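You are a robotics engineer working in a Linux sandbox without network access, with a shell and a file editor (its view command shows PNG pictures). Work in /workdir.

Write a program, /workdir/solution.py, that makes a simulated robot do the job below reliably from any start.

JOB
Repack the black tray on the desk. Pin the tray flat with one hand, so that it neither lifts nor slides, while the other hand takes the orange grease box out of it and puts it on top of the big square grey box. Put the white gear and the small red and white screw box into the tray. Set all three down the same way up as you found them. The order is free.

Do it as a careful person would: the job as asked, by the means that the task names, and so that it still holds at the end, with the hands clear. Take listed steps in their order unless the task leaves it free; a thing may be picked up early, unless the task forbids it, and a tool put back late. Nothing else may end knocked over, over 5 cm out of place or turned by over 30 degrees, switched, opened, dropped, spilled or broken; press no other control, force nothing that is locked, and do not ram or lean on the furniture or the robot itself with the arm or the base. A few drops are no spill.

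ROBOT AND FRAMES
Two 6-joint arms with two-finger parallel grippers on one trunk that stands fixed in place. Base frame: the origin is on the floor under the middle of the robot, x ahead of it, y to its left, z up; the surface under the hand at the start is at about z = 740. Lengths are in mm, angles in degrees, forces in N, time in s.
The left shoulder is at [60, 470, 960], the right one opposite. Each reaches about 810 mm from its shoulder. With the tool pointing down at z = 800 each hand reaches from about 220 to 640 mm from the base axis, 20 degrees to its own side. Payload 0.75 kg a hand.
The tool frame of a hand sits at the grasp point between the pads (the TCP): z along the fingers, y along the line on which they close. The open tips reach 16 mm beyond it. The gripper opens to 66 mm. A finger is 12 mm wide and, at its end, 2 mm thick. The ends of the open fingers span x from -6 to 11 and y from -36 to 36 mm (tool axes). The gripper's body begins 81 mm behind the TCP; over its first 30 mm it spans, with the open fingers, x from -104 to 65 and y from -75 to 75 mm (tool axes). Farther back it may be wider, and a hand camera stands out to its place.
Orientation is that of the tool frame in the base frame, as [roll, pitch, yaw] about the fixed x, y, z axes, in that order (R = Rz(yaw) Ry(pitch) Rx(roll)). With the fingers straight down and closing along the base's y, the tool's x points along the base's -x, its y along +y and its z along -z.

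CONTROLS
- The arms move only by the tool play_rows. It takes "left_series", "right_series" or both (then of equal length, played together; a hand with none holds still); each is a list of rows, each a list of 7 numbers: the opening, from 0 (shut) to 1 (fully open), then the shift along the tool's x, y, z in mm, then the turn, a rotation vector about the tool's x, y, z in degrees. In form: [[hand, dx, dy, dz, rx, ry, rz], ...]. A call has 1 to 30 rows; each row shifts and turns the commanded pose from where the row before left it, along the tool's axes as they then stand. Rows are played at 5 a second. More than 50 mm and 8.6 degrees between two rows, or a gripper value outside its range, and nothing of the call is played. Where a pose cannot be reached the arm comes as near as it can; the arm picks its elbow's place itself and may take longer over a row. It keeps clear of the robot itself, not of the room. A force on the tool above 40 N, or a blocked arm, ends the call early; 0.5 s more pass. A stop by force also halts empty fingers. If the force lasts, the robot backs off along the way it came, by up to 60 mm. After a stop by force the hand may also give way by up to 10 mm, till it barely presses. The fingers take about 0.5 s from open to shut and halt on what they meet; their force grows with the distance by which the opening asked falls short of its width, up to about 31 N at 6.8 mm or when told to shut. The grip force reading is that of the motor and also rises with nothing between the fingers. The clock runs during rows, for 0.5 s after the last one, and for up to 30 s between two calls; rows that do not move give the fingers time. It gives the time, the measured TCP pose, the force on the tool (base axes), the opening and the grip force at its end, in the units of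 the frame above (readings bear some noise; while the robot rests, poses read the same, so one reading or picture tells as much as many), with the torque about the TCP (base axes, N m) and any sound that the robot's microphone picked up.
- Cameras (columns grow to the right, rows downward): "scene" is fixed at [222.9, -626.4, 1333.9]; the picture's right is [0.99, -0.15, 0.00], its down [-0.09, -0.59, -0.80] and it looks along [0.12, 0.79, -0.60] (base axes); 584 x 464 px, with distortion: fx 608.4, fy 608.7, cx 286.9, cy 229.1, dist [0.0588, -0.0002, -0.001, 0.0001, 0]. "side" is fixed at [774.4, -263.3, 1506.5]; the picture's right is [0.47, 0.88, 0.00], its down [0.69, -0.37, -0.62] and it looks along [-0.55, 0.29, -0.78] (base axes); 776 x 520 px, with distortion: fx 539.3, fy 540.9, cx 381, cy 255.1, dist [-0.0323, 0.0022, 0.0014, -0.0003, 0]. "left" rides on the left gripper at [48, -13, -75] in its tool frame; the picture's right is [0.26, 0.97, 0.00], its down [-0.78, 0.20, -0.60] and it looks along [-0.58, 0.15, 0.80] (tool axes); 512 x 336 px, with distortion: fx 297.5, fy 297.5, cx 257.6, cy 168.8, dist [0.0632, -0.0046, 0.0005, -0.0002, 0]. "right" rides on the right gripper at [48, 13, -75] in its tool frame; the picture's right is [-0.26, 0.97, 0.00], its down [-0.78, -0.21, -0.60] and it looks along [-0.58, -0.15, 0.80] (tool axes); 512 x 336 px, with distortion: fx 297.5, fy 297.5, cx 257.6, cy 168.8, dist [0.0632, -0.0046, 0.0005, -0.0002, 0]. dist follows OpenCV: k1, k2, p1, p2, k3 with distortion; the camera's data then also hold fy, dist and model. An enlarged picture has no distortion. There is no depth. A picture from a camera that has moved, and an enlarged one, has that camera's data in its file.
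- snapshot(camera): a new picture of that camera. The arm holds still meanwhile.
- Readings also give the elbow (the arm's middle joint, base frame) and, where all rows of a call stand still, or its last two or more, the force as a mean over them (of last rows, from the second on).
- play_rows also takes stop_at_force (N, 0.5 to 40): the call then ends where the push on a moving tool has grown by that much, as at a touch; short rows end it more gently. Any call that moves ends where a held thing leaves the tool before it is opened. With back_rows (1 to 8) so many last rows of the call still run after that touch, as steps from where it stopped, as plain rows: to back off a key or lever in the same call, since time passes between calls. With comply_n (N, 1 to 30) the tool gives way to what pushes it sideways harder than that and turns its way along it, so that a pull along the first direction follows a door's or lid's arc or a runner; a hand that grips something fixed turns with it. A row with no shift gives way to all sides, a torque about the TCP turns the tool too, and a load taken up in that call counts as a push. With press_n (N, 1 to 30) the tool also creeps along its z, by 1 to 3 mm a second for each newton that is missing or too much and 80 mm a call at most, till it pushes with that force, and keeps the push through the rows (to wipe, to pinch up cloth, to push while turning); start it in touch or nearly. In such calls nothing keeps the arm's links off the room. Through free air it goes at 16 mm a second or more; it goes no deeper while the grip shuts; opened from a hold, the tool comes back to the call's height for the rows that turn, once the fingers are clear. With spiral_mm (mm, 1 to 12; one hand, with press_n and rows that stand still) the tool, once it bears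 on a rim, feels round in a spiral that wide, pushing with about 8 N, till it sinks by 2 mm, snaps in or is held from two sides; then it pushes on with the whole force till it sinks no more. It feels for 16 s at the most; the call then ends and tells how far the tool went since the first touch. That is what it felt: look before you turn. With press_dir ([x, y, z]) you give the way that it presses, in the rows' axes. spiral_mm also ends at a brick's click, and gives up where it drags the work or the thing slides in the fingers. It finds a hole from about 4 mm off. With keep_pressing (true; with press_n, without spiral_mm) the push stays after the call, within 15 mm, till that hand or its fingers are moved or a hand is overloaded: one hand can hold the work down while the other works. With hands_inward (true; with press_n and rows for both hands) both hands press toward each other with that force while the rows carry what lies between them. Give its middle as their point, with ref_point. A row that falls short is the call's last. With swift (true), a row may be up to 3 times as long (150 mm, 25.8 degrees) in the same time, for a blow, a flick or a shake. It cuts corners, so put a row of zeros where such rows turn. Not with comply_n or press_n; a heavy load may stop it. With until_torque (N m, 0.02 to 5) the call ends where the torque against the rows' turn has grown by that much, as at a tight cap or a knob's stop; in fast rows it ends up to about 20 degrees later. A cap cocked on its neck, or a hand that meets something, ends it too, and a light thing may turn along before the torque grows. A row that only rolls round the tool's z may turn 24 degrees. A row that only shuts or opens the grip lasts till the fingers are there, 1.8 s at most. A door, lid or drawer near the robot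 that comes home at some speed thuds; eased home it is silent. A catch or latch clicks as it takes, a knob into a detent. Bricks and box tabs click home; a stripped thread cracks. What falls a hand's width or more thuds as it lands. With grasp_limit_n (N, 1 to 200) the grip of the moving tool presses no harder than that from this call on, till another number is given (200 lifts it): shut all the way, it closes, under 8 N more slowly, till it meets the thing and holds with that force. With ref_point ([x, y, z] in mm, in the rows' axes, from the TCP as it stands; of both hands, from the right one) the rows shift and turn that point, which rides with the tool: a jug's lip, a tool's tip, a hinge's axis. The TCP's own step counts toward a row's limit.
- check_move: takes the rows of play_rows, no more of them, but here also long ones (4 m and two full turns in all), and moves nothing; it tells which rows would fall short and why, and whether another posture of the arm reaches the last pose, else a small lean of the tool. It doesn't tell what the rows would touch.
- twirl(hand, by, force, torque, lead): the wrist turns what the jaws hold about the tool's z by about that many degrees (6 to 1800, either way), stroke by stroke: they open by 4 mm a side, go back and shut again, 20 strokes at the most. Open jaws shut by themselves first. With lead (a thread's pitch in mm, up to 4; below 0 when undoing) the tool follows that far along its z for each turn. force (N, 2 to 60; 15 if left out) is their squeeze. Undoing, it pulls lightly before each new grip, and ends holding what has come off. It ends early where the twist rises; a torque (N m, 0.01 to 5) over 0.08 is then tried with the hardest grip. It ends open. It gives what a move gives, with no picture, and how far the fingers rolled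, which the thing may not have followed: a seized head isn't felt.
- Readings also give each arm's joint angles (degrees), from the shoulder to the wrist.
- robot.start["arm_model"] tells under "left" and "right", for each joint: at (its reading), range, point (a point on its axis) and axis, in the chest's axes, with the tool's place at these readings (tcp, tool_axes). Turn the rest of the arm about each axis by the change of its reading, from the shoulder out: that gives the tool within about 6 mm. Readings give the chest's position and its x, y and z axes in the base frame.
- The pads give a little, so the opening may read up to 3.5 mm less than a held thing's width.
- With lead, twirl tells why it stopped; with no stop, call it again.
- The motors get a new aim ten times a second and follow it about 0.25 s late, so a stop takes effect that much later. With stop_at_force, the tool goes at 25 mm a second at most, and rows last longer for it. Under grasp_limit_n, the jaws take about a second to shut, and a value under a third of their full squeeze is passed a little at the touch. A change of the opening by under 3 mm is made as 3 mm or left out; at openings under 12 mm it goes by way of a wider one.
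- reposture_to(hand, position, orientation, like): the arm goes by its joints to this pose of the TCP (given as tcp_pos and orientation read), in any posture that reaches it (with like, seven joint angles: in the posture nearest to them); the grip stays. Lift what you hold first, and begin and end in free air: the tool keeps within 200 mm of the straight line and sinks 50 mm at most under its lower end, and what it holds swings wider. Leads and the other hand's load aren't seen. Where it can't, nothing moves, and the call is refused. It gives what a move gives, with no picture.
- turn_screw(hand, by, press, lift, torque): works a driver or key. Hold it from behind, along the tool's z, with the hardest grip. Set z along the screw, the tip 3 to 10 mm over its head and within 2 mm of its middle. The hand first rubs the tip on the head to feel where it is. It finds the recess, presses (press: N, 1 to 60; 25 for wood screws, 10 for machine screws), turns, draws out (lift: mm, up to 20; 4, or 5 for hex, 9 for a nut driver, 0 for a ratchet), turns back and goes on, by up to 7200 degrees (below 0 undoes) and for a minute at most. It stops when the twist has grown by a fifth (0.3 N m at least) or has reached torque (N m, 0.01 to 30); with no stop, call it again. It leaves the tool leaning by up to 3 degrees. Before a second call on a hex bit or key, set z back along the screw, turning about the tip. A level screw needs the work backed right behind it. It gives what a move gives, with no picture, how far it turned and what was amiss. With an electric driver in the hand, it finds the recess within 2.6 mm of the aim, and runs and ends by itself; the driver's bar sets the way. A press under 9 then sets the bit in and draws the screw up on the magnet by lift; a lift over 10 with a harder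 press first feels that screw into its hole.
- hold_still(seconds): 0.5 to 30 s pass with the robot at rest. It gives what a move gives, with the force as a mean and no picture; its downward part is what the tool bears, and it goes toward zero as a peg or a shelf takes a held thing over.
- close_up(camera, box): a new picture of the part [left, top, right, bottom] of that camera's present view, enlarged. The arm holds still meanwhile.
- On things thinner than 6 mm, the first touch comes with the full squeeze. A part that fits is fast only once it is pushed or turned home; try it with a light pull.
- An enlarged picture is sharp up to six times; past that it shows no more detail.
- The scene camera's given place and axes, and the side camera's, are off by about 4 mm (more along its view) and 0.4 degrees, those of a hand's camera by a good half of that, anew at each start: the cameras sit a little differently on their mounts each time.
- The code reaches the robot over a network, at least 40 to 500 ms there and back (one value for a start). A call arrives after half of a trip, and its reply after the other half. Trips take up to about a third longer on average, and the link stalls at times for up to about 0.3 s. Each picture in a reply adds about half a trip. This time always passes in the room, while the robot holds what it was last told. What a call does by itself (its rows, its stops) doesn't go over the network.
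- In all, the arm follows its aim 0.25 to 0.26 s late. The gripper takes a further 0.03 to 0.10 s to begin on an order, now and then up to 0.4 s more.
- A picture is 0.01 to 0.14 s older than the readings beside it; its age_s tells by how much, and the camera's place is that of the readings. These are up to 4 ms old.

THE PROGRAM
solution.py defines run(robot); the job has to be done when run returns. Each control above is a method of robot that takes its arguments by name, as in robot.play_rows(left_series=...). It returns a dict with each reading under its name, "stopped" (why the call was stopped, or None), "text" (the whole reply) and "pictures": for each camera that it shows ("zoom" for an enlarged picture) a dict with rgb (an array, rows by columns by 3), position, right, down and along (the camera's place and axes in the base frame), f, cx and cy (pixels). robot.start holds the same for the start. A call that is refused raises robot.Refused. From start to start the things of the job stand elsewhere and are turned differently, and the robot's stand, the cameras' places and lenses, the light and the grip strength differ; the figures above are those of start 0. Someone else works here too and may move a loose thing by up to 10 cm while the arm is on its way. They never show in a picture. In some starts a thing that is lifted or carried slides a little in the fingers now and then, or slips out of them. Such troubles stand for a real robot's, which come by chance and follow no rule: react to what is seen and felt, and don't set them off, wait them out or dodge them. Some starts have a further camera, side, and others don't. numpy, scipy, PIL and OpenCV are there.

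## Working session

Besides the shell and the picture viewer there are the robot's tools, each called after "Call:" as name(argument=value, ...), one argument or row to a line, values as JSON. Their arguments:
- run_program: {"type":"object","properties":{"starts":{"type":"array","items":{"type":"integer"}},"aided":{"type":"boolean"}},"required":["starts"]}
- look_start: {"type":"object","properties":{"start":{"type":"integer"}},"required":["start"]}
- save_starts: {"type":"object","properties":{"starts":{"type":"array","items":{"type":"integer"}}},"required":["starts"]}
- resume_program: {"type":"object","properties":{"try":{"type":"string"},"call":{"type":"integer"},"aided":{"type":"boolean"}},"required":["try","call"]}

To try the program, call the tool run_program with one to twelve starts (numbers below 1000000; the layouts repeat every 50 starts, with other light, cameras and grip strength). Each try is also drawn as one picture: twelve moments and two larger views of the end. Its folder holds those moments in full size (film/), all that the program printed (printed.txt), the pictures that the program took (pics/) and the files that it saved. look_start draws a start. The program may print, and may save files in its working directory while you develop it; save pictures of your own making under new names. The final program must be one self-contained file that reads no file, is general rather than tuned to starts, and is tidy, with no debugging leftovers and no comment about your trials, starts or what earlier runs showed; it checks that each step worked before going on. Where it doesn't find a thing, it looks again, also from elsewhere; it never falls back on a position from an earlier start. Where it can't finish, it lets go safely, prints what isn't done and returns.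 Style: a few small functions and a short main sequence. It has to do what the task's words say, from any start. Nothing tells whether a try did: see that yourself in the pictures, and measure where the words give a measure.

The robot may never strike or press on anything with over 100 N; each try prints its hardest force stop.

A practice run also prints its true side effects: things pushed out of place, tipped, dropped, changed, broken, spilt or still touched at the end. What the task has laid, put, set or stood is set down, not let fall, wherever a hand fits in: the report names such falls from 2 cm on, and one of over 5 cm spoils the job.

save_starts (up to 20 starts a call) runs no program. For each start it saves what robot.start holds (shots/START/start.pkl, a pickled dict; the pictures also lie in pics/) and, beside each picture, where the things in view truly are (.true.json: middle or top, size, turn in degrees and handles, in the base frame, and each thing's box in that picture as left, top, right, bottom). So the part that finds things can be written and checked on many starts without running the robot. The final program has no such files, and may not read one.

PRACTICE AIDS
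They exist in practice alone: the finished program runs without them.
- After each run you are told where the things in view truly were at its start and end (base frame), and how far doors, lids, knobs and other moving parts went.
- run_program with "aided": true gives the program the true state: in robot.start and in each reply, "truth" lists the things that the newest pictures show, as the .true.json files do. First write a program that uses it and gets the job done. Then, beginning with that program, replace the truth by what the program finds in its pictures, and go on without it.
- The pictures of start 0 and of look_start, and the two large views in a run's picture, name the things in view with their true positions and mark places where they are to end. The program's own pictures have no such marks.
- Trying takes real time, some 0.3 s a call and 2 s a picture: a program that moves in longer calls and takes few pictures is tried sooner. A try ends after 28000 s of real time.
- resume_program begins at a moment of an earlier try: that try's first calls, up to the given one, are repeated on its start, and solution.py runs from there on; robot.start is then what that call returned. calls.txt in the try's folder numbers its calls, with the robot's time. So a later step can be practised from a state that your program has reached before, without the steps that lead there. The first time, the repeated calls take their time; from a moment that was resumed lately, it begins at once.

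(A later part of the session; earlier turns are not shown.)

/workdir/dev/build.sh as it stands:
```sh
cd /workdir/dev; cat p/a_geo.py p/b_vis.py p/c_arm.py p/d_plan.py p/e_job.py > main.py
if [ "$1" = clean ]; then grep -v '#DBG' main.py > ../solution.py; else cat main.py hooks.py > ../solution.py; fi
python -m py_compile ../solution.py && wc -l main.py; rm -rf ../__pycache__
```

Call:
run_program(
  starts=[311,315,319,320,322,323,328,329,331,335],
)

```text
start 311: the program ran to its end; ended at 233 s after 108 calls; force stops 0; side effects: none; picture: runs/024_start311/film.png
truly, at the start (base frame, mm): tool tray middle [490.0, 117.0, 756.0], turned -90.0 degrees; grease box middle [480.0, 55.0, 761.0], turned -90.0 degrees; hotend box middle [308.0, 175.0, 760.0], turned 116.0 degrees; printed gear middle [286.0, -151.0, 753.0], turned 52.0 degrees; tool tray top [490.0, 117.0, 744.0], turned -90.0 degrees; screw box middle [268.0, -33.0, 755.0], turned -57.0 degrees; printer door middle [425.0, 410.0, 1046.0], turned to 0.0 degrees (shut 0.0, open 115.0); printer stop button middle [423.0, 405.0, 821.0], slid to -0.0 (shut 0.0, open 3.0); printer start button middle [423.0, 445.0, 821.0], slid to -0.0 (shut 0.0, open 3.0); bodkin middle [450.0, -14.0, 747.0], turned 5.0 degrees; build plate middle [594.0, 425.0, 916.0], turned -90.0 degrees; ruler middle [530.0, -55.0, 745.0], turned -86.0 degrees; decanter middle [685.0, 76.0, 999.0], turned -75.0 degrees; desk vise crank middle [610.0, -324.0, 933.0], turned to 0.0 degrees (shut 0.0, open 360.0); printer heated bed middle [627.0, 425.0, 908.0], slid to -0.0 (shut 0.0, open 252.0); decanter stopper middle [685.0, 78.0, 1104.0], turned -75.0 degrees
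truly, at the end (base frame, mm): tool tray middle [493.0, 115.0, 756.0], turned -90.0 degrees; grease box middle [310.0, 171.0, 797.0], turned -109.0 degrees; hotend box middle [309.0, 174.0, 760.0], turned 116.0 degrees; printed gear middle [531.0, 68.0, 754.0], turned 72.0 degrees; tool tray top [493.0, 115.0, 744.0], turned -90.0 degrees; screw box middle [472.0, 140.0, 756.0], turned -179.0 degrees; printer door middle [425.0, 410.0, 1046.0], turned to 0.0 degrees (shut 0.0, open 115.0); printer stop button middle [423.0, 405.0, 821.0], slid to -0.0 (shut 0.0, open 3.0); printer start button middle [423.0, 445.0, 821.0], slid to -0.0 (shut 0.0, open 3.0); printer model dial middle [413.0, 510.0, 818.0], turned to -60.0 degrees (shut -60.0, open 60.0); printer power switch middle [419.0, 575.0, 819.0], turned to -18.0 degrees (shut -18.0, open 18.0); build plate middle [594.0, 425.0, 916.0], turned -90.0 degrees; printer heated bed middle [627.0, 425.0, 908.0], slid to -0.0 (shut 0.0, open 252.0); plush cat middle [387.0, -561.0, 853.0], turned -90.0 degrees
truly, parts that move: printer door turns from 0 (shut) to 115 (open) degrees: 0 at the start, 0 to 0 on the way, 0 at the end; printer stop button slides from 0 (shut) to 3 (open) mm: -0 at the start, -0 to -0 on the way, -0 at the end; printer start button slides from 0 (shut) to 3 (open) mm: -0 at the start, -0 to -0 on the way, -0 at the end; desk vise crank turns from 0 (shut) to 360 (open) degrees: 0 at the start, 0 to 0 on the way, 0 at the end; printer heated bed slides from 0 (shut) to 252 (open) mm: -0 at the start, -0 to -0 on the way, -0 at the end; desk vise cam lever turns from 0 (shut) to 70 (open) degrees: -0 at the start, -0 to -0 on the way, -0 at the end; salt lamp button slides from 0 (shut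) to 3 (open) mm: -0 at the start, -0 to -0 on the way, -0 at the end; printer model dial turns from -60 (shut) to 60 (open) degrees: -60 at the start, -60 to -60 on the way, -60 at the end
the gear is not under the left hand

start 315: the program ran to its end; ended at 257 s after 119 calls; force stops 0; side effects: none; picture: runs/024_start315/film.png
truly, at the start (base frame, mm): tool tray middle [490.0, 117.0, 756.0], turned -90.0 degrees; grease box middle [480.0, 55.0, 761.0], turned -90.0 degrees; hotend box middle [283.0, 255.0, 760.0], turned -4.0 degrees; printed gear middle [309.0, -153.0, 753.0], turned 12.0 degrees; tool tray top [490.0, 117.0, 744.0], turned -90.0 degrees; screw box middle [262.0, -63.0, 755.0], turned 132.0 degrees; printer door middle [425.0, 410.0, 1046.0], turned to 0.0 degrees (shut 0.0, open 115.0); bodkin middle [450.0, -14.0, 747.0], turned 5.0 degrees; printer stop button middle [424.0, 405.0, 821.0], slid to -0.0 (shut 0.0, open 3.0); ruler middle [530.0, -55.0, 745.0], turned -86.0 degrees; printer start button middle [424.0, 445.0, 821.0], slid to -0.0 (shut 0.0, open 3.0); filament tube middle [600.0, 218.0, 1297.0]; build plate middle [594.0, 425.0, 916.0], turned -90.0 degrees; desk vise crank middle [610.0, -324.0, 933.0], turned to 0.0 degrees (shut 0.0, open 360.0); decanter stopper middle [685.0, 78.0, 1104.0], turned -75.0 degrees; decanter middle [685.0, 76.0, 999.0], turned -75.0 degrees
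truly, at the end (base frame, mm): tool tray middle [493.0, 119.0, 756.0], turned -90.0 degrees; grease box middle [282.0, 250.0, 797.0], turned -49.0 degrees; hotend box middle [284.0, 255.0, 760.0], turned -4.0 degrees; printed gear middle [505.0, 69.0, 754.0], turned 26.0 degrees; tool tray top [493.0, 119.0, 744.0], turned -90.0 degrees; screw box middle [486.0, 141.0, 756.0], turned -150.0 degrees; printer door middle [425.0, 410.0, 1046.0], turned to 0.0 degrees (shut 0.0, open 115.0); printer stop button middle [424.0, 405.0, 821.0], slid to -0.0 (shut 0.0, open 3.0); printer start button middle [424.0, 445.0, 821.0], slid to -0.0 (shut 0.0, open 3.0); build plate middle [594.0, 425.0, 916.0], turned -90.0 degrees; printer heated bed middle [627.0, 425.0, 908.0], slid to -0.0 (shut 0.0, open 252.0); plush cat middle [387.0, -561.0, 853.0], turned -90.0 degrees
truly, parts that move: printer door turns from 0 (shut) to 115 (open) degrees: 0 at the start, 0 to 0 on the way, 0 at the end; printer stop button slides from 0 (shut) to 3 (open) mm: -0 at the start, -0 to -0 on the way, -0 at the end; printer start button slides from 0 (shut) to 3 (open) mm: -0 at the start, -0 to -0 on the way, -0 at the end; desk vise crank turns from 0 (shut) to 360 (open) degrees: 0 at the start, 0 to 0 on the way, 0 at the end; printer model dial turns from -60 (shut) to 60 (open) degrees: -60 at the start, -60 to -60 on the way, -60 at the end; printer heated bed slides from 0 (shut) to 252 (open) mm: -0 at the start, -0 to -0 on the way, -0 at the end; left drawer unit top drawer slides from 0 (shut) to 413 (open) mm: 0 at the start, 0 to 0 on the way, 0 at the end; salt lamp button slides from 0 (shut) to 3 (open) mm: -0 at the start, -0 to -0 on the way, -0 at the end

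start 319: the program ran to its end; ended at 233 s after 125 calls; force stops 0; side effects: none; picture: runs/024_start319/film.png
truly, at the start (base frame, mm): tool tray middle [490.0, 117.0, 756.0], turned -90.0 degrees; grease box middle [480.0, 55.0, 761.0], turned -90.0 degrees; hotend box middle [302.0, 183.0, 760.0], turned -147.0 degrees; printed gear middle [411.0, -160.0, 753.0], turned -78.0 degrees; tool tray top [490.0, 117.0, 744.0], turned -90.0 degrees; screw box middle [276.0, -43.0, 755.0], turned 172.0 degrees; printer door middle [425.0, 410.0, 1046.0], turned to 0.0 degrees (shut 0.0, open 115.0); printer stop button middle [424.0, 405.0, 821.0], slid to -0.0 (shut 0.0, open 3.0); bodkin middle [450.0, -14.0, 747.0], turned 5.0 degrees; decanter middle [685.0, 76.0, 999.0], turned -75.0 degrees; build plate middle [594.0, 425.0, 916.0], turned -90.0 degrees; whisky glass middle [649.0, 46.0, 799.0], turned -90.0 degrees; ruler middle [530.0, -55.0, 745.0], turned -86.0 degrees; whisky stand middle [685.0, 76.0, 822.0], turned -90.0 degrees; decanter stopper middle [685.0, 78.0, 1104.0], turned -75.0 degrees; desk vise crank middle [610.0, -324.0, 933.0], turned to 0.0 degrees (shut 0.0, open 360.0)
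truly, at the end (base frame, mm): tool tray middle [492.0, 118.0, 756.0], turned -90.0 degrees; grease box middle [300.0, 184.0, 797.0], turned -101.0 degrees; hotend box middle [303.0, 181.0, 760.0], turned -147.0 degrees; printed gear middle [462.0, 71.0, 754.0], turned -94.0 degrees; tool tray top [492.0, 118.0, 744.0], turned -90.0 degrees; screw box middle [504.0, 141.0, 756.0], turned -151.0 degrees; printer door middle [425.0, 410.0, 1046.0], turned to 0.0 degrees (shut 0.0, open 115.0); plush cat middle [387.0, -561.0, 853.0], turned -90.0 degrees
truly, parts that move: printer door turns from 0 (shut) to 115 (open) degrees: 0 at the start, 0 to 0 on the way, 0 at the end; printer stop button slides from 0 (shut) to 3 (open) mm: -0 at the start, -0 to -0 on the way, -0 at the end; desk vise crank turns from 0 (shut) to 360 (open) degrees: 0 at the start, 0 to 0 on the way, 0 at the end; desk vise cam lever turns from 0 (shut) to 70 (open) degrees: -0 at the start, -0 to -0 on the way, -0 at the end; printer heated bed slides from 0 (shut) to 252 (open) mm: -0 at the start, -0 to -0 on the way, -0 at the end; salt lamp button slides from 0 (shut) to 3 (open) mm: -0 at the start, -0 to -0 on the way, -0 at the end
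the screw box is not under the left hand

start 320: the program ran to its end; ended at 193 s after 90 calls; force stops 0; side effects: none; picture: runs/024_start320/film.png
truly, at the start (base frame, mm): tool tray middle [490.0, 167.0, 756.0], turned -90.0 degrees; grease box middle [480.0, 105.0, 761.0], turned -90.0 degrees; hotend box middle [285.0, 133.0, 760.0], turned 15.0 degrees; printed gear middle [351.0, -104.0, 753.0], turned 35.0 degrees; tool tray top [490.0, 167.0, 744.0], turned -90.0 degrees; screw box middle [298.0, 0.0, 755.0], turned 143.0 degrees; printer door middle [425.0, 460.0, 1046.0], turned to 0.0 degrees (shut 0.0, open 115.0); printer stop button middle [424.0, 455.0, 821.0], slid to -0.0 (shut 0.0, open 3.0); bodkin middle [450.0, 36.0, 747.0], turned 5.0 degrees; decanter middle [685.0, 126.0, 999.0], turned -75.0 degrees; printer start button middle [424.0, 495.0, 821.0], slid to -0.0 (shut 0.0, open 3.0); desk vise crank middle [610.0, -274.0, 933.0], turned to 0.0 degrees (shut 0.0, open 360.0); build plate middle [594.0, 475.0, 916.0], turned -90.0 degrees; ruler middle [530.0, -5.0, 745.0], turned -86.0 degrees; whisky glass middle [649.0, 96.0, 799.0], turned -90.0 degrees; whisky stand middle [685.0, 126.0, 822.0], turned -90.0 degrees
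truly, at the end (base frame, mm): tool tray middle [490.0, 165.0, 756.0], turned -91.0 degrees; grease box middle [285.0, 130.0, 797.0], turned -120.0 degrees; hotend box middle [286.0, 132.0, 760.0], turned 15.0 degrees; printed gear middle [525.0, 120.0, 754.0], turned 65.0 degrees; tool tray top [490.0, 165.0, 744.0], turned -91.0 degrees; screw box middle [483.0, 201.0, 756.0], turned 89.0 degrees; printer door middle [425.0, 460.0, 1046.0], turned to 0.0 degrees (shut 0.0, open 115.0); printer stop button middle [424.0, 455.0, 821.0], slid to -0.0 (shut 0.0, open 3.0); printer start button middle [424.0, 495.0, 821.0], slid to -0.0 (shut 0.0, open 3.0); printer model dial middle [413.0, 560.0, 818.0], turned to -60.0 degrees (shut -60.0, open 60.0); plush cat middle [387.0, -511.0, 853.0], turned -90.0 degrees; build plate middle [594.0, 475.0, 916.0], turned -90.0 degrees; printer power switch middle [419.0, 625.0, 819.0], turned to -18.0 degrees (shut -18.0, open 18.0); bodkin middle [450.0, 36.0, 747.0], turned 5.0 degrees; printer heated bed middle [627.0, 475.0, 908.0], slid to -0.0 (shut 0.0, open 252.0)
truly, parts that move: printer door turns from 0 (shut) to 115 (open) degrees: 0 at the start, 0 to 0 on the way, 0 at the end; printer stop button slides from 0 (shut) to 3 (open) mm: -0 at the start, -0 to -0 on the way, -0 at the end; printer start button slides from 0 (shut) to 3 (open) mm: -0 at the start, -0 to -0 on the way, -0 at the end; desk vise crank turns from 0 (shut) to 360 (open) degrees: 0 at the start, 0 to 0 on the way, 0 at the end; printer model dial turns from -60 (shut) to 60 (open) degrees: -60 at the start, -60 to -60 on the way, -60 at the end; desk vise cam lever turns from 0 (shut) to 70 (open) degrees: -0 at the start, -0 to -0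 on the way, -0 at the end; printer power switch turns from -18 (shut) to 18 (open) degrees: -18 at the start, -18 to -18 on the way, -18 at the end; printer heated bed slides from 0 (shut) to 252 (open) mm: -0 at the start, -0 to -0 on the way, -0 at the end

start 322: the program ran to its end; ended at 290 s after 137 calls; force stops 0; side effects: none; picture: runs/024_start322/film.png
truly, at the start (base frame, mm): tool tray middle [490.0, 117.0, 756.0], turned -90.0 degrees; grease box middle [480.0, 55.0, 761.0], turned -90.0 degrees; hotend box middle [294.0, 274.0, 760.0], turned -173.0 degrees; printed gear middle [277.0, -146.0, 753.0], turned -98.0 degrees; tool tray top [490.0, 117.0, 744.0], turned -90.0 degrees; screw box middle [273.0, -58.0, 755.0], turned -56.0 degrees; bodkin middle [450.0, -14.0, 747.0], turned 5.0 degrees; ruler middle [530.0, -55.0, 745.0], turned -86.0 degrees; printer door middle [425.0, 410.0, 1046.0], turned to 0.0 degrees (shut 0.0, open 115.0); printer stop button middle [424.0, 405.0, 821.0], slid to -0.0 (shut 0.0, open 3.0); desk vise crank middle [610.0, -324.0, 933.0], turned to 0.0 degrees (shut 0.0, open 360.0); printer start button middle [424.0, 445.0, 821.0], slid to -0.0 (shut 0.0, open 3.0); whisky glass middle [649.0, 46.0, 799.0], turned -90.0 degrees; desk vise cam lever middle [626.0, -357.0, 904.0], turned to -0.0 degrees (shut 0.0, open 70.0); decanter middle [685.0, 76.0, 999.0], turned -75.0 degrees; whisky stand middle [685.0, 76.0, 822.0], turned -90.0 degrees
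truly, at the end (base frame, mm): tool tray middle [492.0, 121.0, 756.0], turned -91.0 degrees; grease box middle [292.0, 271.0, 797.0], turned -38.0 degrees; hotend box middle [295.0, 274.0, 760.0], turned -173.0 degrees; printed gear middle [496.0, 67.0, 754.0], turned -65.0 degrees; tool tray top [492.0, 121.0, 744.0], turned -91.0 degrees; screw box middle [481.0, 140.0, 756.0], turned 30.0 degrees; printer door middle [425.0, 410.0, 1046.0], turned to 0.0 degrees (shut 0.0, open 115.0); printer stop button middle [424.0, 405.0, 821.0], slid to -0.0 (shut 0.0, open 3.0); printer start button middle [424.0, 445.0, 821.0], slid to -0.0 (shut 0.0, open 3.0); build plate middle [594.0, 425.0, 916.0], turned -90.0 degrees; printer heated bed middle [627.0, 425.0, 908.0], slid to -0.0 (shut 0.0, open 252.0); plush cat middle [387.0, -561.0, 853.0], turned -90.0 degrees
truly, parts that move: printer door turns from 0 (shut) to 115 (open) degrees: 0 at the start, 0 to 0 on the way, 0 at the end; printer stop button slides from 0 (shut) to 3 (open) mm: -0 at the start, -0 to -0 on the way, -0 at the end; desk vise crank turns from 0 (shut) to 360 (open) degrees: 0 at the start, 0 to 0 on the way, 0 at the end; printer start button slides from 0 (shut) to 3 (open) mm: -0 at the start, -0 to -0 on the way, -0 at the end; desk vise cam lever turns from 0 (shut) to 70 (open) degrees: -0 at the start, -0 to -0 on the way, -0 at the end; printer heated bed slides from 0 (shut) to 252 (open) mm: -0 at the start, -0 to -0 on the way, -0 at the end; salt lamp button slides from 0 (shut) to 3 (open) mm: -0 at the start, -0 to -0 on the way, -0 at the end; printer model dial turns from -60 (shut) to 60 (open) degrees: -60 at the start, -60 to -60 on the way, -60 at the end
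the fingers missed the tray

start 323: the program ran to its end; ended at 294 s after 135 calls; force stops 0; side effects: none; picture: runs/024_start323/film.png
truly, at the start (base frame, mm): tool tray middle [490.0, 117.0, 756.0], turned -90.0 degrees; grease box middle [480.0, 55.0, 761.0], turned -90.0 degrees; hotend box middle [308.0, 189.0, 760.0], turned -82.0 degrees; printed gear middle [248.0, -119.0, 753.0], turned 69.0 degrees; tool tray top [490.0, 117.0, 744.0], turned -90.0 degrees; screw box middle [284.0, -33.0, 755.0], turned -7.0 degrees; printer door middle [425.0, 410.0, 1046.0], turned to 0.0 degrees (shut 0.0, open 115.0); bodkin middle [450.0, -14.0, 747.0], turned 5.0 degrees; ruler middle [530.0, -55.0, 745.0], turned -86.0 degrees; desk vise crank middle [610.0, -324.0, 933.0], turned to 0.0 degrees (shut 0.0, open 360.0); filament tube middle [600.0, 218.0, 1297.0]; decanter stopper middle [685.0, 78.0, 1104.0], turned -75.0 degrees; desk vise cam lever middle [626.0, -357.0, 904.0], turned to -0.0 degrees (shut 0.0, open 70.0); build plate middle [594.0, 425.0, 916.0], turned -90.0 degrees; decanter middle [685.0, 76.0, 999.0], turned -75.0 degrees; printer model dial middle [413.0, 510.0, 818.0], turned to -60.0 degrees (shut -60.0, open 60.0)
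truly, at the end (base frame, mm): tool tray middle [489.0, 115.0, 756.0], turned -90.0 degrees; grease box middle [309.0, 190.0, 797.0], turned -38.0 degrees; hotend box middle [308.0, 189.0, 760.0], turned -82.0 degrees; printed gear middle [494.0, 70.0, 754.0], turned 116.0 degrees; tool tray top [489.0, 115.0, 744.0], turned -90.0 degrees; screw box middle [482.0, 143.0, 756.0], turned 29.0 degrees; printer door middle [425.0, 410.0, 1046.0], turned to 0.0 degrees (shut 0.0, open 115.0); printer model dial middle [413.0, 510.0, 818.0], turned to -60.0 degrees (shut -60.0, open 60.0); printer heated bed middle [627.0, 425.0, 908.0], slid to -0.0 (shut 0.0, open 252.0); plush cat middle [387.0, -561.0, 853.0], turned -90.0 degrees
truly, parts that move: printer door turns from 0 (shut) to 115 (open) degrees: 0 at the start, 0 to 0 on the way, 0 at the end; desk vise crank turns from 0 (shut) to 360 (open) degrees: 0 at the start, 0 to 0 on the way, 0 at the end; desk vise cam lever turns from 0 (shut) to 70 (open) degrees: -0 at the start, -0 to -0 on the way, -0 at the end; printer model dial turns from -60 (shut) to 60 (open) degrees: -60 at the start, -60 to -60 on the way, -60 at the end; printer heated bed slides from 0 (shut) to 252 (open) mm: -0 at the start, -0 to -0 on the way, -0 at the end; salt lamp button slides from 0 (shut) to 3 (open) mm: -0 at the start, -0 to -0 on the way, -0 at the end
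the grease box is not under the left hand

start 328: the program ran to its end; ended at 229 s after 114 calls; force stops 0; side effects: none; picture: runs/024_start328/film.png
truly, at the start (base frame, mm): tool tray middle [467.0, 118.0, 756.0], turned -93.0 degrees; grease box middle [454.0, 57.0, 761.0], turned -93.0 degrees; hotend box middle [297.0, 266.0, 760.0], turned -3.0 degrees; printed gear middle [408.0, -147.0, 753.0], turned -57.0 degrees; tool tray top [467.0, 118.0, 744.0], turned -93.0 degrees; screw box middle [282.0, -54.0, 755.0], turned -8.0 degrees; printer door middle [425.0, 410.0, 1046.0], turned to 0.0 degrees (shut 0.0, open 115.0); printer stop button middle [423.0, 405.0, 821.0], slid to -0.0 (shut 0.0, open 3.0); bodkin middle [450.0, -14.0, 747.0], turned 5.0 degrees; decanter middle [685.0, 76.0, 999.0], turned -75.0 degrees; printer start button middle [423.0, 445.0, 821.0], slid to -0.0 (shut 0.0, open 3.0); build plate middle [594.0, 425.0, 916.0], turned -90.0 degrees; ruler middle [530.0, -55.0, 745.0], turned -86.0 degrees; desk vise crank middle [610.0, -324.0, 933.0], turned to 0.0 degrees (shut 0.0, open 360.0); printer heated bed middle [627.0, 425.0, 908.0], slid to -0.0 (shut 0.0, open 252.0); whisky stand middle [685.0, 76.0, 822.0], turned -90.0 degrees
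truly, at the end (base frame, mm): tool tray middle [468.0, 117.0, 756.0], turned -92.0 degrees; grease box middle [296.0, 264.0, 797.0], turned -137.0 degrees; hotend box middle [298.0, 265.0, 760.0], turned -3.0 degrees; printed gear middle [469.0, 72.0, 754.0], turned -36.0 degrees; tool tray top [468.0, 117.0, 744.0], turned -92.0 degrees; screw box middle [461.0, 142.0, 756.0], turned 28.0 degrees; printer door middle [425.0, 410.0, 1046.0], turned to 0.0 degrees (shut 0.0, open 115.0); printer stop button middle [423.0, 405.0, 821.0], slid to -0.0 (shut 0.0, open 3.0); printer start button middle [423.0, 445.0, 821.0], slid to -0.0 (shut 0.0, open 3.0); printer model dial middle [413.0, 510.0, 818.0], turned to -60.0 degrees (shut -60.0, open 60.0); printer power switch middle [419.0, 575.0, 819.0], turned to -18.0 degrees (shut -18.0, open 18.0); build plate middle [594.0, 425.0, 916.0], turned -90.0 degrees; printer heated bed middle [627.0, 425.0, 908.0], slid to -0.0 (shut 0.0, open 252.0); plush cat middle [387.0, -561.0, 853.0], turned -90.0 degrees
truly, parts that move: printer door turns from 0 (shut) to 115 (open) degrees: 0 at the start, 0 to 0 on the way, 0 at the end; printer stop button slides from 0 (shut) to 3 (open) mm: -0 at the start, -0 to -0 on the way, -0 at the end; printer start button slides from 0 (shut) to 3 (open) mm: -0 at the start, -0 to -0 on the way, -0 at the end; desk vise crank turns from 0 (shut) to 360 (open) degrees: 0 at the start, 0 to 0 on the way, 0 at the end; printer heated bed slides from 0 (shut) to 252 (open) mm: -0 at the start, -0 to -0 on the way, -0 at the end; printer model dial turns from -60 (shut) to 60 (open) degrees: -60 at the start, -60 to -60 on the way, -60 at the end; printer power switch turns from -18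 (shut) to 18 (open) degrees: -18 at the start, -18 to -18 on the way, -18 at the end; desk vise cam lever turns from 0 (shut) to 70 (open) degrees: -0 at the start, -0 to -0 on the way, -0 at the end

start 329: the program ran to its end; ended at 500 s after 254 calls; force stops 0; side effects: none; picture: runs/024_start329/film.png
truly, at the start (base frame, mm): tool tray middle [490.0, 167.0, 756.0], turned -90.0 degrees; grease box middle [480.0, 105.0, 761.0], turned -90.0 degrees; hotend box middle [285.0, 323.0, 760.0], turned -43.0 degrees; printed gear middle [377.0, -88.0, 753.0], turned -166.0 degrees; tool tray top [490.0, 167.0, 744.0], turned -90.0 degrees; screw box middle [281.0, -1.0, 755.0], turned 26.0 degrees; printer door middle [425.0, 460.0, 1046.0], turned to 0.0 degrees (shut 0.0, open 115.0); bodkin middle [450.0, 36.0, 747.0], turned 5.0 degrees; printer stop button middle [424.0, 455.0, 821.0], slid to -0.0 (shut 0.0, open 3.0); printer start button middle [424.0, 495.0, 821.0], slid to -0.0 (shut 0.0, open 3.0); ruler middle [530.0, -5.0, 745.0], turned -86.0 degrees; decanter middle [685.0, 126.0, 999.0], turned -75.0 degrees; build plate middle [594.0, 475.0, 916.0], turned -90.0 degrees; desk vise crank middle [610.0, -274.0, 933.0], turned to 0.0 degrees (shut 0.0, open 360.0); decanter stopper middle [685.0, 128.0, 1104.0], turned -75.0 degrees; printer heated bed middle [627.0, 475.0, 908.0], slid to -0.0 (shut 0.0, open 252.0)
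truly, at the end (base frame, mm): tool tray middle [497.0, 179.0, 756.0], turned -90.0 degrees; grease box middle [289.0, 322.0, 797.0], turned -88.0 degrees; hotend box middle [286.0, 323.0, 760.0], turned -43.0 degrees; printed gear middle [476.0, 133.0, 754.0], turned -169.0 degrees; tool tray top [497.0, 179.0, 744.0], turned -90.0 degrees; screw box middle [489.0, 215.0, 756.0], turned -90.0 degrees; printer door middle [425.0, 460.0, 1046.0], turned to 0.0 degrees (shut 0.0, open 115.0); plush cat middle [387.0, -511.0, 853.0], turned -90.0 degrees; bodkin middle [450.0, 36.0, 747.0], turned 5.0 degrees
truly, parts that move: printer door turns from 0 (shut) to 115 (open) degrees: 0 at the start, 0 to 0 on the way, 0 at the end; printer stop button slides from 0 (shut) to 3 (open) mm: -0 at the start, -0 to -0 on the way, -0 at the end; printer start button slides from 0 (shut) to 3 (open) mm: -0 at the start, -0 to -0 on the way, -0 at the end; desk vise crank turns from 0 (shut) to 360 (open) degrees: 0 at the start, 0 to 0 on the way, 0 at the end; printer heated bed slides from 0 (shut) to 252 (open) mm: -0 at the start, -0 to -0 on the way, -0 at the end; desk vise cam lever turns from 0 (shut) to 70 (open) degrees: -0 at the start, -0 to -0 on the way, -0 at the end; salt lamp button slides from 0 (shut) to 3 (open) mm: -0 at the start, -0 to -0 on the way, -0 at the end
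the fingers missed the tray
the fingers missed the tray
the fingers missed the tray
the fingers missed the tray
the fingers missed the tray
no way to move the gear
no way to move the gear
no way to move the gear
no way to move the gear
no way to move the gear

start 331: the program ran to its end; ended at 185 s after 90 calls; force stops 0; side effects: none; picture: runs/024_start331/film.png
truly, at the start (base frame, mm): tool tray middle [490.0, 167.0, 756.0], turned -90.0 degrees; grease box middle [480.0, 105.0, 761.0], turned -90.0 degrees; hotend box middle [294.0, 242.0, 760.0], turned -84.0 degrees; printed gear middle [438.0, -77.0, 753.0], turned 9.0 degrees; tool tray top [490.0, 167.0, 744.0], turned -90.0 degrees; screw box middle [328.0, 35.0, 755.0], turned 5.0 degrees; printer door middle [425.0, 460.0, 1046.0], turned to -0.0 degrees (shut 0.0, open 115.0); printer start button middle [423.0, 495.0, 821.0], slid to -0.0 (shut 0.0, open 3.0); bodkin middle [450.0, 36.0, 747.0], turned 5.0 degrees; desk vise crank middle [610.0, -274.0, 933.0], turned to 0.0 degrees (shut 0.0, open 360.0); ruler middle [530.0, -5.0, 745.0], turned -86.0 degrees; build plate middle [594.0, 475.0, 916.0], turned -90.0 degrees; decanter middle [685.0, 126.0, 999.0], turned -75.0 degrees; printer heated bed middle [627.0, 475.0, 908.0], slid to -0.0 (shut 0.0, open 252.0); desk vise cam lever middle [626.0, -306.0, 904.0], turned to -0.0 degrees (shut 0.0, open 70.0); whisky glass middle [649.0, 96.0, 799.0], turned -90.0 degrees
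truly, at the end (base frame, mm): tool tray middle [492.0, 166.0, 756.0], turned -90.0 degrees; grease box middle [292.0, 240.0, 797.0], turned -83.0 degrees; hotend box middle [294.0, 241.0, 760.0], turned -84.0 degrees; printed gear middle [527.0, 118.0, 754.0], turned 11.0 degrees; tool tray top [492.0, 166.0, 744.0], turned -90.0 degrees; screw box middle [481.0, 203.0, 756.0], turned -90.0 degrees; printer door middle [425.0, 460.0, 1046.0], turned to -0.0 degrees (shut 0.0, open 115.0); plush cat middle [387.0, -511.0, 853.0], turned -90.0 degrees; build plate middle [594.0, 475.0, 916.0], turned -90.0 degrees; bodkin middle [450.0, 36.0, 747.0], turned 5.0 degrees; printer heated bed middle [627.0, 475.0, 908.0], slid to -0.0 (shut 0.0, open 252.0)
truly, parts that move: printer door turns from 0 (shut) to 115 (open) degrees: -0 at the start, -0 to -0 on the way, -0 at the end; printer start button slides from 0 (shut) to 3 (open) mm: -0 at the start, -0 to -0 on the way, -0 at the end; desk vise crank turns from 0 (shut) to 360 (open) degrees: 0 at the start, 0 to 0 on the way, 0 at the end; printer heated bed slides from 0 (shut) to 252 (open) mm: -0 at the start, -0 to -0 on the way, -0 at the end; desk vise cam lever turns from 0 (shut) to 70 (open) degrees: -0 at the start, -0 to -0 on the way, -0 at the end; salt lamp button slides from 0 (shut) to 3 (open) mm: -0 at the start, -0 to -0 on the way, -0 at the end; printer stop button slides from 0 (shut) to 3 (open) mm: -0 at the start, -0 to -0 on the way, -0 at the end

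start 335: the program ran to its end; ended at 286 s after 140 calls; force stops 0; side effects: none; picture: runs/024_start335/film.png
truly, at the start (base frame, mm): tool tray middle [490.0, 117.0, 756.0], turned -90.0 degrees; grease box middle [480.0, 55.0, 761.0], turned -90.0 degrees; hotend box middle [291.0, 223.0, 760.0], turned 177.0 degrees; printed gear middle [380.0, -137.0, 753.0], turned 32.0 degrees; tool tray top [490.0, 117.0, 744.0], turned -90.0 degrees; screw box middle [263.0, -143.0, 755.0], turned -2.0 degrees; printer door middle [425.0, 410.0, 1046.0], turned to 0.0 degrees (shut 0.0, open 115.0); bodkin middle [450.0, -14.0, 747.0], turned 5.0 degrees; printer stop button middle [424.0, 405.0, 821.0], slid to -0.0 (shut 0.0, open 3.0); decanter middle [685.0, 76.0, 999.0], turned -75.0 degrees; printer start button middle [424.0, 445.0, 821.0], slid to -0.0 (shut 0.0, open 3.0); ruler middle [530.0, -55.0, 745.0], turned -86.0 degrees; whisky glass middle [649.0, 46.0, 799.0], turned -90.0 degrees; whisky stand middle [685.0, 76.0, 822.0], turned -90.0 degrees; build plate middle [594.0, 425.0, 916.0], turned -90.0 degrees; decanter stopper middle [685.0, 78.0, 1104.0], turned -75.0 degrees
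truly, at the end (base frame, mm): tool tray middle [497.0, 120.0, 756.0], turned -90.0 degrees; grease box middle [290.0, 219.0, 797.0], turned -49.0 degrees; hotend box middle [291.0, 223.0, 760.0], turned 177.0 degrees; printed gear middle [510.0, 72.0, 754.0], turned 57.0 degrees; tool tray top [497.0, 120.0, 744.0], turned -90.0 degrees; screw box middle [487.0, 141.0, 756.0], turned 30.0 degrees; printer door middle [425.0, 410.0, 1046.0], turned to 0.0 degrees (shut 0.0, open 115.0); printer stop button middle [424.0, 405.0, 821.0], slid to -0.0 (shut 0.0, open 3.0); printer start button middle [424.0, 445.0, 821.0], slid to -0.0 (shut 0.0, open 3.0); printer model dial middle [413.0, 510.0, 818.0], turned to -60.0 degrees (shut -60.0, open 60.0); printer power switch middle [419.0, 575.0, 819.0], turned to -18.0 degrees (shut -18.0, open 18.0); build plate middle [594.0, 425.0, 916.0], turned -90.0 degrees; printer heated bed middle [627.0, 425.0, 908.0], slid to -0.0 (shut 0.0, open 252.0); plush cat middle [387.0, -561.0, 853.0], turned -90.0 degrees
truly, parts that move: printer door turns from 0 (shut) to 115 (open) degrees: 0 at the start, 0 to 0 on the way, 0 at the end; printer stop button slides from 0 (shut) to 3 (open) mm: -0 at the start, -0 to -0 on the way, -0 at the end; printer start button slides from 0 (shut) to 3 (open) mm: -0 at the start, -0 to -0 on the way, -0 at the end; printer model dial turns from -60 (shut) to 60 (open) degrees: -60 at the start, -60 to -60 on the way, -60 at the end; desk vise crank turns from 0 (shut) to 360 (open) degrees: 0 at the start, 0 to 0 on the way, 0 at the end; printer power switch turns from -18 (shut) to 18 (open) degrees: -18 at the start, -18 to -18 on the way, -18 at the end; printer heated bed slides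 from 0 (shut) to 252 (open) mm: -0 at the start, -0 to -0 on the way, -0 at the end; salt lamp button slides from 0 (shut) to 3 (open) mm: -0 at the start, -0 to -0 on the way, -0 at the end
```

```bash
cd /workdir/dev; sh build.sh; sed -n 8,18p ../runs/024_start329/calls.txt | cut -c1-220; ls ../runs/024_start329 ../runs/024_start329/pics | head -30
```

```text
1165 main.py
8 21.4 s snapshot
9 27.8 s play_rows
10 31.7 s play_rows
11 33.4 s play_rows
12 35.0 s play_rows
13 37.2 s play_rows
14 38.8 s play_rows
15 39.9 s play_rows
16 45.0 s play_rows
17 46.7 s play_rows
18 46.9 s snapshot
../runs/024_start329:
calls.txt
film
film.png
pics
printed.txt
solution.py

../runs/024_start329/pics:
000_left.json
000_left.png
000_right.json
000_right.png
000_scene.json
000_scene.png
000_side.json
000_side.png
001_scene.json
001_scene.png
007_left.json
007_left.png
011_right.json
011_right.png
025_scene.json
025_scene.png
027_left.json
027_left.png
031_right.json
031_right.png
045_scene.json
```

Call:
run_program(
  starts=[329,322,335],
  aided=true,
)

```text
start 329: the program ran to its end; ended at 511 s after 267 calls; force stops 0; side effects: none; picture: runs/025_start329/film.png
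truly, at the start (base frame, mm): tool tray middle [490.0, 167.0, 756.0], turned -90.0 degrees; grease box middle [480.0, 105.0, 761.0], turned -90.0 degrees; hotend box middle [285.0, 323.0, 760.0], turned -43.0 degrees; printed gear middle [377.0, -88.0, 753.0], turned -166.0 degrees; tool tray top [490.0, 167.0, 744.0], turned -90.0 degrees; screw box middle [281.0, -1.0, 755.0], turned 26.0 degrees; printer door middle [425.0, 460.0, 1046.0], turned to 0.0 degrees (shut 0.0, open 115.0); bodkin middle [450.0, 36.0, 747.0], turned 5.0 degrees; printer stop button middle [424.0, 455.0, 821.0], slid to -0.0 (shut 0.0, open 3.0); printer start button middle [424.0, 495.0, 821.0], slid to -0.0 (shut 0.0, open 3.0); ruler middle [530.0, -5.0, 745.0], turned -86.0 degrees; decanter middle [685.0, 126.0, 999.0], turned -75.0 degrees; build plate middle [594.0, 475.0, 916.0], turned -90.0 degrees; desk vise crank middle [610.0, -274.0, 933.0], turned to 0.0 degrees (shut 0.0, open 360.0); decanter stopper middle [685.0, 128.0, 1104.0], turned -75.0 degrees; printer heated bed middle [627.0, 475.0, 908.0], slid to -0.0 (shut 0.0, open 252.0)
truly, at the end (base frame, mm): tool tray middle [501.0, 179.0, 756.0], turned -90.0 degrees; grease box middle [288.0, 322.0, 797.0], turned -87.0 degrees; hotend box middle [287.0, 323.0, 760.0], turned -43.0 degrees; printed gear middle [481.0, 131.0, 754.0], turned -125.0 degrees; tool tray top [501.0, 179.0, 744.0], turned -90.0 degrees; screw box middle [493.0, 214.0, 756.0], turned -90.0 degrees; printer door middle [425.0, 460.0, 1046.0], turned to 0.0 degrees (shut 0.0, open 115.0); plush cat middle [387.0, -511.0, 853.0], turned -90.0 degrees; bodkin middle [450.0, 36.0, 747.0], turned 5.0 degrees
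truly, parts that move: printer door turns from 0 (shut) to 115 (open) degrees: 0 at the start, 0 to 0 on the way, 0 at the end; printer stop button slides from 0 (shut) to 3 (open) mm: -0 at the start, -0 to -0 on the way, -0 at the end; printer start button slides from 0 (shut) to 3 (open) mm: -0 at the start, -0 to -0 on the way, -0 at the end; desk vise crank turns from 0 (shut) to 360 (open) degrees: 0 at the start, 0 to 0 on the way, 0 at the end; printer heated bed slides from 0 (shut) to 252 (open) mm: -0 at the start, -0 to -0 on the way, -0 at the end; desk vise cam lever turns from 0 (shut) to 70 (open) degrees: -0 at the start, -0 to -0 on the way, -0 at the end; salt lamp button slides from 0 (shut) to 3 (open) mm: -0 at the start, -0 to -0 on the way, -0 at the end
the fingers missed the tray
the fingers missed the tray
the fingers missed the tray
the fingers missed the tray
the fingers missed the tray
no way to move the gear
no way to move the gear
no way to move the gear
no way to move the gear
no way to move the gear

start 322: the program ran to its end; ended at 232 s after 123 calls; force stops 0; side effects: none; picture: runs/025_start322/film.png
truly, at the start (base frame, mm): tool tray middle [490.0, 117.0, 756.0], turned -90.0 degrees; grease box middle [480.0, 55.0, 761.0], turned -90.0 degrees; hotend box middle [294.0, 274.0, 760.0], turned -173.0 degrees; printed gear middle [277.0, -146.0, 753.0], turned -98.0 degrees; tool tray top [490.0, 117.0, 744.0], turned -90.0 degrees; screw box middle [273.0, -58.0, 755.0], turned -56.0 degrees; bodkin middle [450.0, -14.0, 747.0], turned 5.0 degrees; ruler middle [530.0, -55.0, 745.0], turned -86.0 degrees; printer door middle [425.0, 410.0, 1046.0], turned to 0.0 degrees (shut 0.0, open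 115.0); printer stop button middle [424.0, 405.0, 821.0], slid to -0.0 (shut 0.0, open 3.0); desk vise crank middle [610.0, -324.0, 933.0], turned to 0.0 degrees (shut 0.0, open 360.0); printer start button middle [424.0, 445.0, 821.0], slid to -0.0 (shut 0.0, open 3.0); whisky glass middle [649.0, 46.0, 799.0], turned -90.0 degrees; desk vise cam lever middle [626.0, -357.0, 904.0], turned to -0.0 degrees (shut 0.0, open 70.0); decanter middle [685.0, 76.0, 999.0], turned -75.0 degrees; whisky stand middle [685.0, 76.0, 822.0], turned -90.0 degrees
truly, at the end (base frame, mm): tool tray middle [497.0, 118.0, 756.0], turned -90.0 degrees; grease box middle [293.0, 272.0, 797.0], turned -38.0 degrees; hotend box middle [294.0, 274.0, 760.0], turned -173.0 degrees; printed gear middle [506.0, 64.0, 754.0], turned -63.0 degrees; tool tray top [497.0, 118.0, 744.0], turned -90.0 degrees; screw box middle [485.0, 133.0, 756.0], turned 31.0 degrees; printer door middle [425.0, 410.0, 1046.0], turned to 0.0 degrees (shut 0.0, open 115.0); printer stop button middle [424.0, 405.0, 821.0], slid to -0.0 (shut 0.0, open 3.0); printer start button middle [424.0, 445.0, 821.0], slid to -0.0 (shut 0.0, open 3.0); build plate middle [594.0, 425.0, 916.0], turned -90.0 degrees; printer heated bed middle [627.0, 425.0, 908.0], slid to -0.0 (shut 0.0, open 252.0); plush cat middle [387.0, -561.0, 853.0], turned -90.0 degrees
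truly, parts that move: printer door turns from 0 (shut) to 115 (open) degrees: 0 at the start, 0 to 0 on the way, 0 at the end; printer stop button slides from 0 (shut) to 3 (open) mm: -0 at the start, -0 to -0 on the way, -0 at the end; desk vise crank turns from 0 (shut) to 360 (open) degrees: 0 at the start, 0 to 0 on the way, 0 at the end; printer start button slides from 0 (shut) to 3 (open) mm: -0 at the start, -0 to -0 on the way, -0 at the end; desk vise cam lever turns from 0 (shut) to 70 (open) degrees: -0 at the start, -0 to -0 on the way, -0 at the end; printer heated bed slides from 0 (shut) to 252 (open) mm: -0 at the start, -0 to -0 on the way, -0 at the end; salt lamp button slides from 0 (shut) to 3 (open) mm: -0 at the start, -0 to -0 on the way, -0 at the end; printer model dial turns from -60 (shut) to 60 (open) degrees: -60 at the start, -60 to -60 on the way, -60 at the end

start 335: the program ran to its end; ended at 345 s after 169 calls; force stops 0; side effects: none; picture: runs/025_start335/film.png
truly, at the start (base frame, mm): tool tray middle [490.0, 117.0, 756.0], turned -90.0 degrees; grease box middle [480.0, 55.0, 761.0], turned -90.0 degrees; hotend box middle [291.0, 223.0, 760.0], turned 177.0 degrees; printed gear middle [380.0, -137.0, 753.0], turned 32.0 degrees; tool tray top [490.0, 117.0, 744.0], turned -90.0 degrees; screw box middle [263.0, -143.0, 755.0], turned -2.0 degrees; printer door middle [425.0, 410.0, 1046.0], turned to 0.0 degrees (shut 0.0, open 115.0); bodkin middle [450.0, -14.0, 747.0], turned 5.0 degrees; printer stop button middle [424.0, 405.0, 821.0], slid to -0.0 (shut 0.0, open 3.0); decanter middle [685.0, 76.0, 999.0], turned -75.0 degrees; printer start button middle [424.0, 445.0, 821.0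], slid to -0.0 (shut 0.0, open 3.0); ruler middle [530.0, -55.0, 745.0], turned -86.0 degrees; whisky glass middle [649.0, 46.0, 799.0], turned -90.0 degrees; whisky stand middle [685.0, 76.0, 822.0], turned -90.0 degrees; build plate middle [594.0, 425.0, 916.0], turned -90.0 degrees; decanter stopper middle [685.0, 78.0, 1104.0], turned -75.0 degrees
truly, at the end (base frame, mm): tool tray middle [491.0, 119.0, 756.0], turned -90.0 degrees; grease box middle [292.0, 224.0, 797.0], turned -50.0 degrees; hotend box middle [292.0, 222.0, 760.0], turned 177.0 degrees; printed gear middle [507.0, 71.0, 754.0], turned 56.0 degrees; tool tray top [491.0, 119.0, 744.0], turned -90.0 degrees; screw box middle [484.0, 140.0, 756.0], turned 30.0 degrees; printer door middle [425.0, 410.0, 1046.0], turned to 0.0 degrees (shut 0.0, open 115.0); printer stop button middle [424.0, 405.0, 821.0], slid to -0.0 (shut 0.0, open 3.0); printer start button middle [424.0, 445.0, 821.0], slid to -0.0 (shut 0.0, open 3.0); printer model dial middle [413.0, 510.0, 818.0], turned to -60.0 degrees (shut -60.0, open 60.0); printer power switch middle [419.0, 575.0, 819.0], turned to -18.0 degrees (shut -18.0, open 18.0); build plate middle [594.0, 425.0, 916.0], turned -90.0 degrees; printer heated bed middle [627.0, 425.0, 908.0], slid to -0.0 (shut 0.0, open 252.0); plush cat middle [387.0, -561.0, 853.0], turned -90.0 degrees
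truly, parts that move: printer door turns from 0 (shut) to 115 (open) degrees: 0 at the start, 0 to 0 on the way, 0 at the end; printer stop button slides from 0 (shut) to 3 (open) mm: -0 at the start, -0 to -0 on the way, -0 at the end; printer start button slides from 0 (shut) to 3 (open) mm: -0 at the start, -0 to -0 on the way, -0 at the end; printer model dial turns from -60 (shut) to 60 (open) degrees: -60 at the start, -60 to -60 on the way, -60 at the end; desk vise crank turns from 0 (shut) to 360 (open) degrees: 0 at the start, 0 to 0 on the way, 0 at the end; printer power switch turns from -18 (shut) to 18 (open) degrees: -18 at the start, -18 to -18 on the way, -18 at the end; printer heated bed slides from 0 (shut) to 252 (open) mm: -0 at the start, -0 to -0 on the way, -0 at the end; salt lamp button slides from 0 (shut) to 3 (open) mm: -0 at the start, -0 to -0 on the way, -0 at the end
the grease box is not under the left hand
```

```bash
cd /workdir/dev; python summ.py 025 | cut -c1-250 | grep -v "PRINT"; awk '$1<=19' ../runs/025_start329/log.txt | grep -v "press {" | cut -c1-210 | tail -22; grep -E "plan_pinned|press_down|right (grease|tray)" ../runs/025_start329/log.txt | sed 's/(.*)//' | cut -c1-190 | tail -18; python pinpics.py 2>&1 | tail -1; head -20 pinpics.py
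```

```text
025_start322 ['123', '226'] h0/0 dz-6 p0/0 t1/0 s1/0 u5/0 | NO 5:sc-tray 32:sc-scre 33:sc-scre 36:sc-tray 37:sc-tray 38:sc-tray
025_start329 ['267', '511'] h0/0 dz16 h4/0 dz16 h9/0 dz16 h14/0 dz17 h15/0 dz17 h16/0 dz5 p16/0 t16/0 s16/0 u16/0 | NO 99:le-tray
025_start335 ['169', '344'] h0/0 dz8 p3/0 h3/0 dz6 p4/0 t4/0 s2/0 u2/0 | NO 11:le-grea 20:le-tray 27:le-grey
  8    21 see#8 right grease box 130 OK (0.84 0 0.97 4 0.09) at [481 104 744 270] j [0.8 -0.2 -0.3 -0.6 -1.2 -2.5 -1.2 2.2 1.0] err [0.8 -1.4 0.1 -0.3]
  8    21 see#9 right tray 45 OK (0.75 0 0.85 1 0.00) at [492 168 740 90] j [0.7 -0.2 -0.3 -0.4 -1.3 -2.7 -1.4 1.7 1.0] err [1.9 1.3 0.2 -0.1]
  8    21 plan_pinned 4.3 pin [409 83 780 14 26 56] grasp [478 104 779 -0 0 14] land [286 321 815 92 0 14]
  9    26 grip r 0 -> 0.0 force 16.8
 10    30   move r [409 83 825 14 26 56] off [-3.4 -2.8 -2.7 -0.1 -0.5 -0.5] F [2 4 5] w 0.0  e79
 11    32   move r [409 83 805 14 26 56] off [0.8 0.2 0.7 0.0 -0.1 -0.0] F [-8 -16 8] w 0.0  e77
 12    33   move r [409 83 790 14 26 56] off [1.7 1.4 5.6 0.2 0.4 0.7] F [-6 -18 12] w 0.0  e76
 13    33 TRAY hover [491.0, 168.0, 756.0] -90.0 [740.0, 772.0] None [410.4 84.4 795.4 14.0 26.0 57.0] [-6 -18 12] pic 13
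 14    36 press_down [411.6 86.1 795.5 14.3 27.0 58.2] F [-1 -2 11]
 14    36 PRINT the fingers missed the tray
 14    36 grip l 66.0 -> 66.0 force 0.1
 14    36 grip l 66.0 -> 66.0 force 0.1
 15    37   move r [429 113 860 14 27 58] off [-5.0 -6.2 -24.7 -0.8 -1.6 -2.0] F [-2 -4 -6] w 0.0  e67
 16    38   move r [429 113 860 14 27 58] off [-0.0 0.8 -0.7 0.2 -0.2 -0.0] F [-2 -2 -9] w 0.0  e66
 17    44   move r [140 -240 1020 60 0 0] off [-2.0 -1.3 4.0 -0.3 0.0 1.8] F [6 12 5] w 0.0  e120
 18    45 grip r 66.0 -> 65.8 force 0.0
 19    45 see#10 scene grey box 0 OK (0.00 0 0.90 0 0.09) at [286 323 740 317] err [1.4 0.4 -0.3 -0.3]
 19    45 see#11 scene screw box 0 OK (0.00 0 1.00 0 0.10) at [283 -1 743 25] err [2.0 -0.5 0.1 -0.6]
 19    45 see#12 scene grease box 0 OK (0.00 0 0.16 1 0.11) (0.00 1 1.00 0 0.10) at [483 107 744 270] err [1.5 -0.7 0.1 -0.4]
 19    45 see#13 scene gear 0 OK (0.00 0 0.77 0 0.07) (0.00 1 0.79 0 0.07) at [379 -88 743 17] err [1.8 0.4 0.3 3.3]
 19    45 see#14 scene tray 20 OK (0.87 0 0.46 0 0.00) (0.87 1 0.81 0 0.00) at [494 172 740 90] err [2.3 1.6 0.1 -0.3]
 19    45 grip l 66.0 -> 66.0 force 0.0
 24    55 plan_pinned 4.3 pin [411 86 780 14 26 56] grasp [481 107 779 -0 0 14] land [287 320 814 92 0 14]
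 30    70 press_down [413.4 89.5 796.3 14.6 27.0 58.3] F [-2 -6 13]
 40    89 see#24 right grease box 130 OK  at [487 110 744 270] j [0.7 -0.2 -0.3 -0.6 -1.3 -2.6 -1.0 1.9 1.1] err [1.5 -0.9 0.3 -0.4]
 40    89 see#25 right tray 45 OK  at [498 174 740 90] j [0.7 -0.2 -0.3 -0.6 -1.3 -2.6 -1.1 1.9 1.3] err [2.6 1.5 -0.1 -0.4]
 40    89 plan_pinned 4.3 pin [414 90 780 14 26 56] grasp [484 110 779 -0 0 14] land [287 320 814 92 0 14]
 46   104 press_down [417.2 92.1 796.2 14.3 27.0 58.6] F [-0 -3 12]
 56   124 see#32 right grease box 130 OK  at [489 114 744 270] j [0.7 -0.2 -0.3 -0.6 -1.3 -2.6 -0.9 2.1 1.2] err [2.4 -1.2 0.4 -0.5]
 56   124 see#33 right tray 45 OK  at [500 178 740 90] j [0.7 -0.3 -0.3 -0.5 -1.3 -2.6 -1.0 1.9 1.4] err [2.5 1.2 -0.2 -0.3]
 56   124 plan_pinned 4.2 pin [417 93 779 14 26 56] grasp [489 114 778 -180 -0 -0] land [287 323 813 -178 0 0]
 62   139 press_down [420.4 96.4 796.4 13.8 27.1 58.1] F [-2 -2 11]
 72   158 see#40 right grease box 130 OK  at [493 116 744 270] j [0.7 -0.2 -0.3 -0.6 -1.3 -2.7 -0.8 2.1 1.3] err [1.9 -1.9 0.5 -0.0]
 72   158 see#41 right tray 45 OK  at [504 181 740 90] j [0.7 -0.3 -0.3 -0.6 -1.2 -2.7 -0.9 2.0 1.5] err [3.8 1.7 -0.3 -0.1]
 72   158 plan_pinned 4.3 pin [421 95 779 14 26 56] grasp [493 116 778 -180 -0 -0] land [288 323 813 -178 0 0]
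 78   173 press_down [423.2 97.5 796.3 14.3 26.8 58.5] F [-3 -3 14]
205   397 see#100 right grease box 130 OK  at [495 117 744 270] j [0.2 0.1 0.4 -0.2 -2.8 -3.5 -4.0 1.1 -0.6] err [3.0 -0.3 0.1 -0.0]
205   397 see#102 right tray 45 OK  at [506 181 740 90] j [0.1 -0.2 0.3 0.1 -2.6 -3.2 -5.8 -1.8 0.6] err [3.6 2.0 -0.2 0.0]
205   397 plan_pinned 4.3 pin [422 89 782 24 26 56] grasp [495 117 778 -180 -0 -0] land [292 321 811 -178 0 0]
212   415 press_down [423.9 89.7 786.7 24.7 27.0 59.0] F [0 -0 15]
IndexError: list index out of range
exec(open('/workdir/dev/replay.py').read())
ims=[]
for p in sys.argv[1:]:
  for d in views_of(p):
    if 'tag' in d:
        v,_=rebuild(d,'right'); im=(255*(d['picture']['rgb'][:,:,::-1]/255)**.6).astype(np.uint8).copy(); t=v.world.thing(TRAY)
        for a,b in v.pixels(t.place(edges(t,v.frame()[0]))): 
            if np.abs([a,b]).max()<2000: cv2.line(im,tuple(a.astype(int)),tuple(b.astype(int)),(0,255,0),1,cv2.LINE_AA)
        cv2.putText(im,p+' '+d['tag'],(5,20),0,.6,(255,255,0),2); ims.append(im)
sheet(ims,2 if len(ims)<5 else 3)
```

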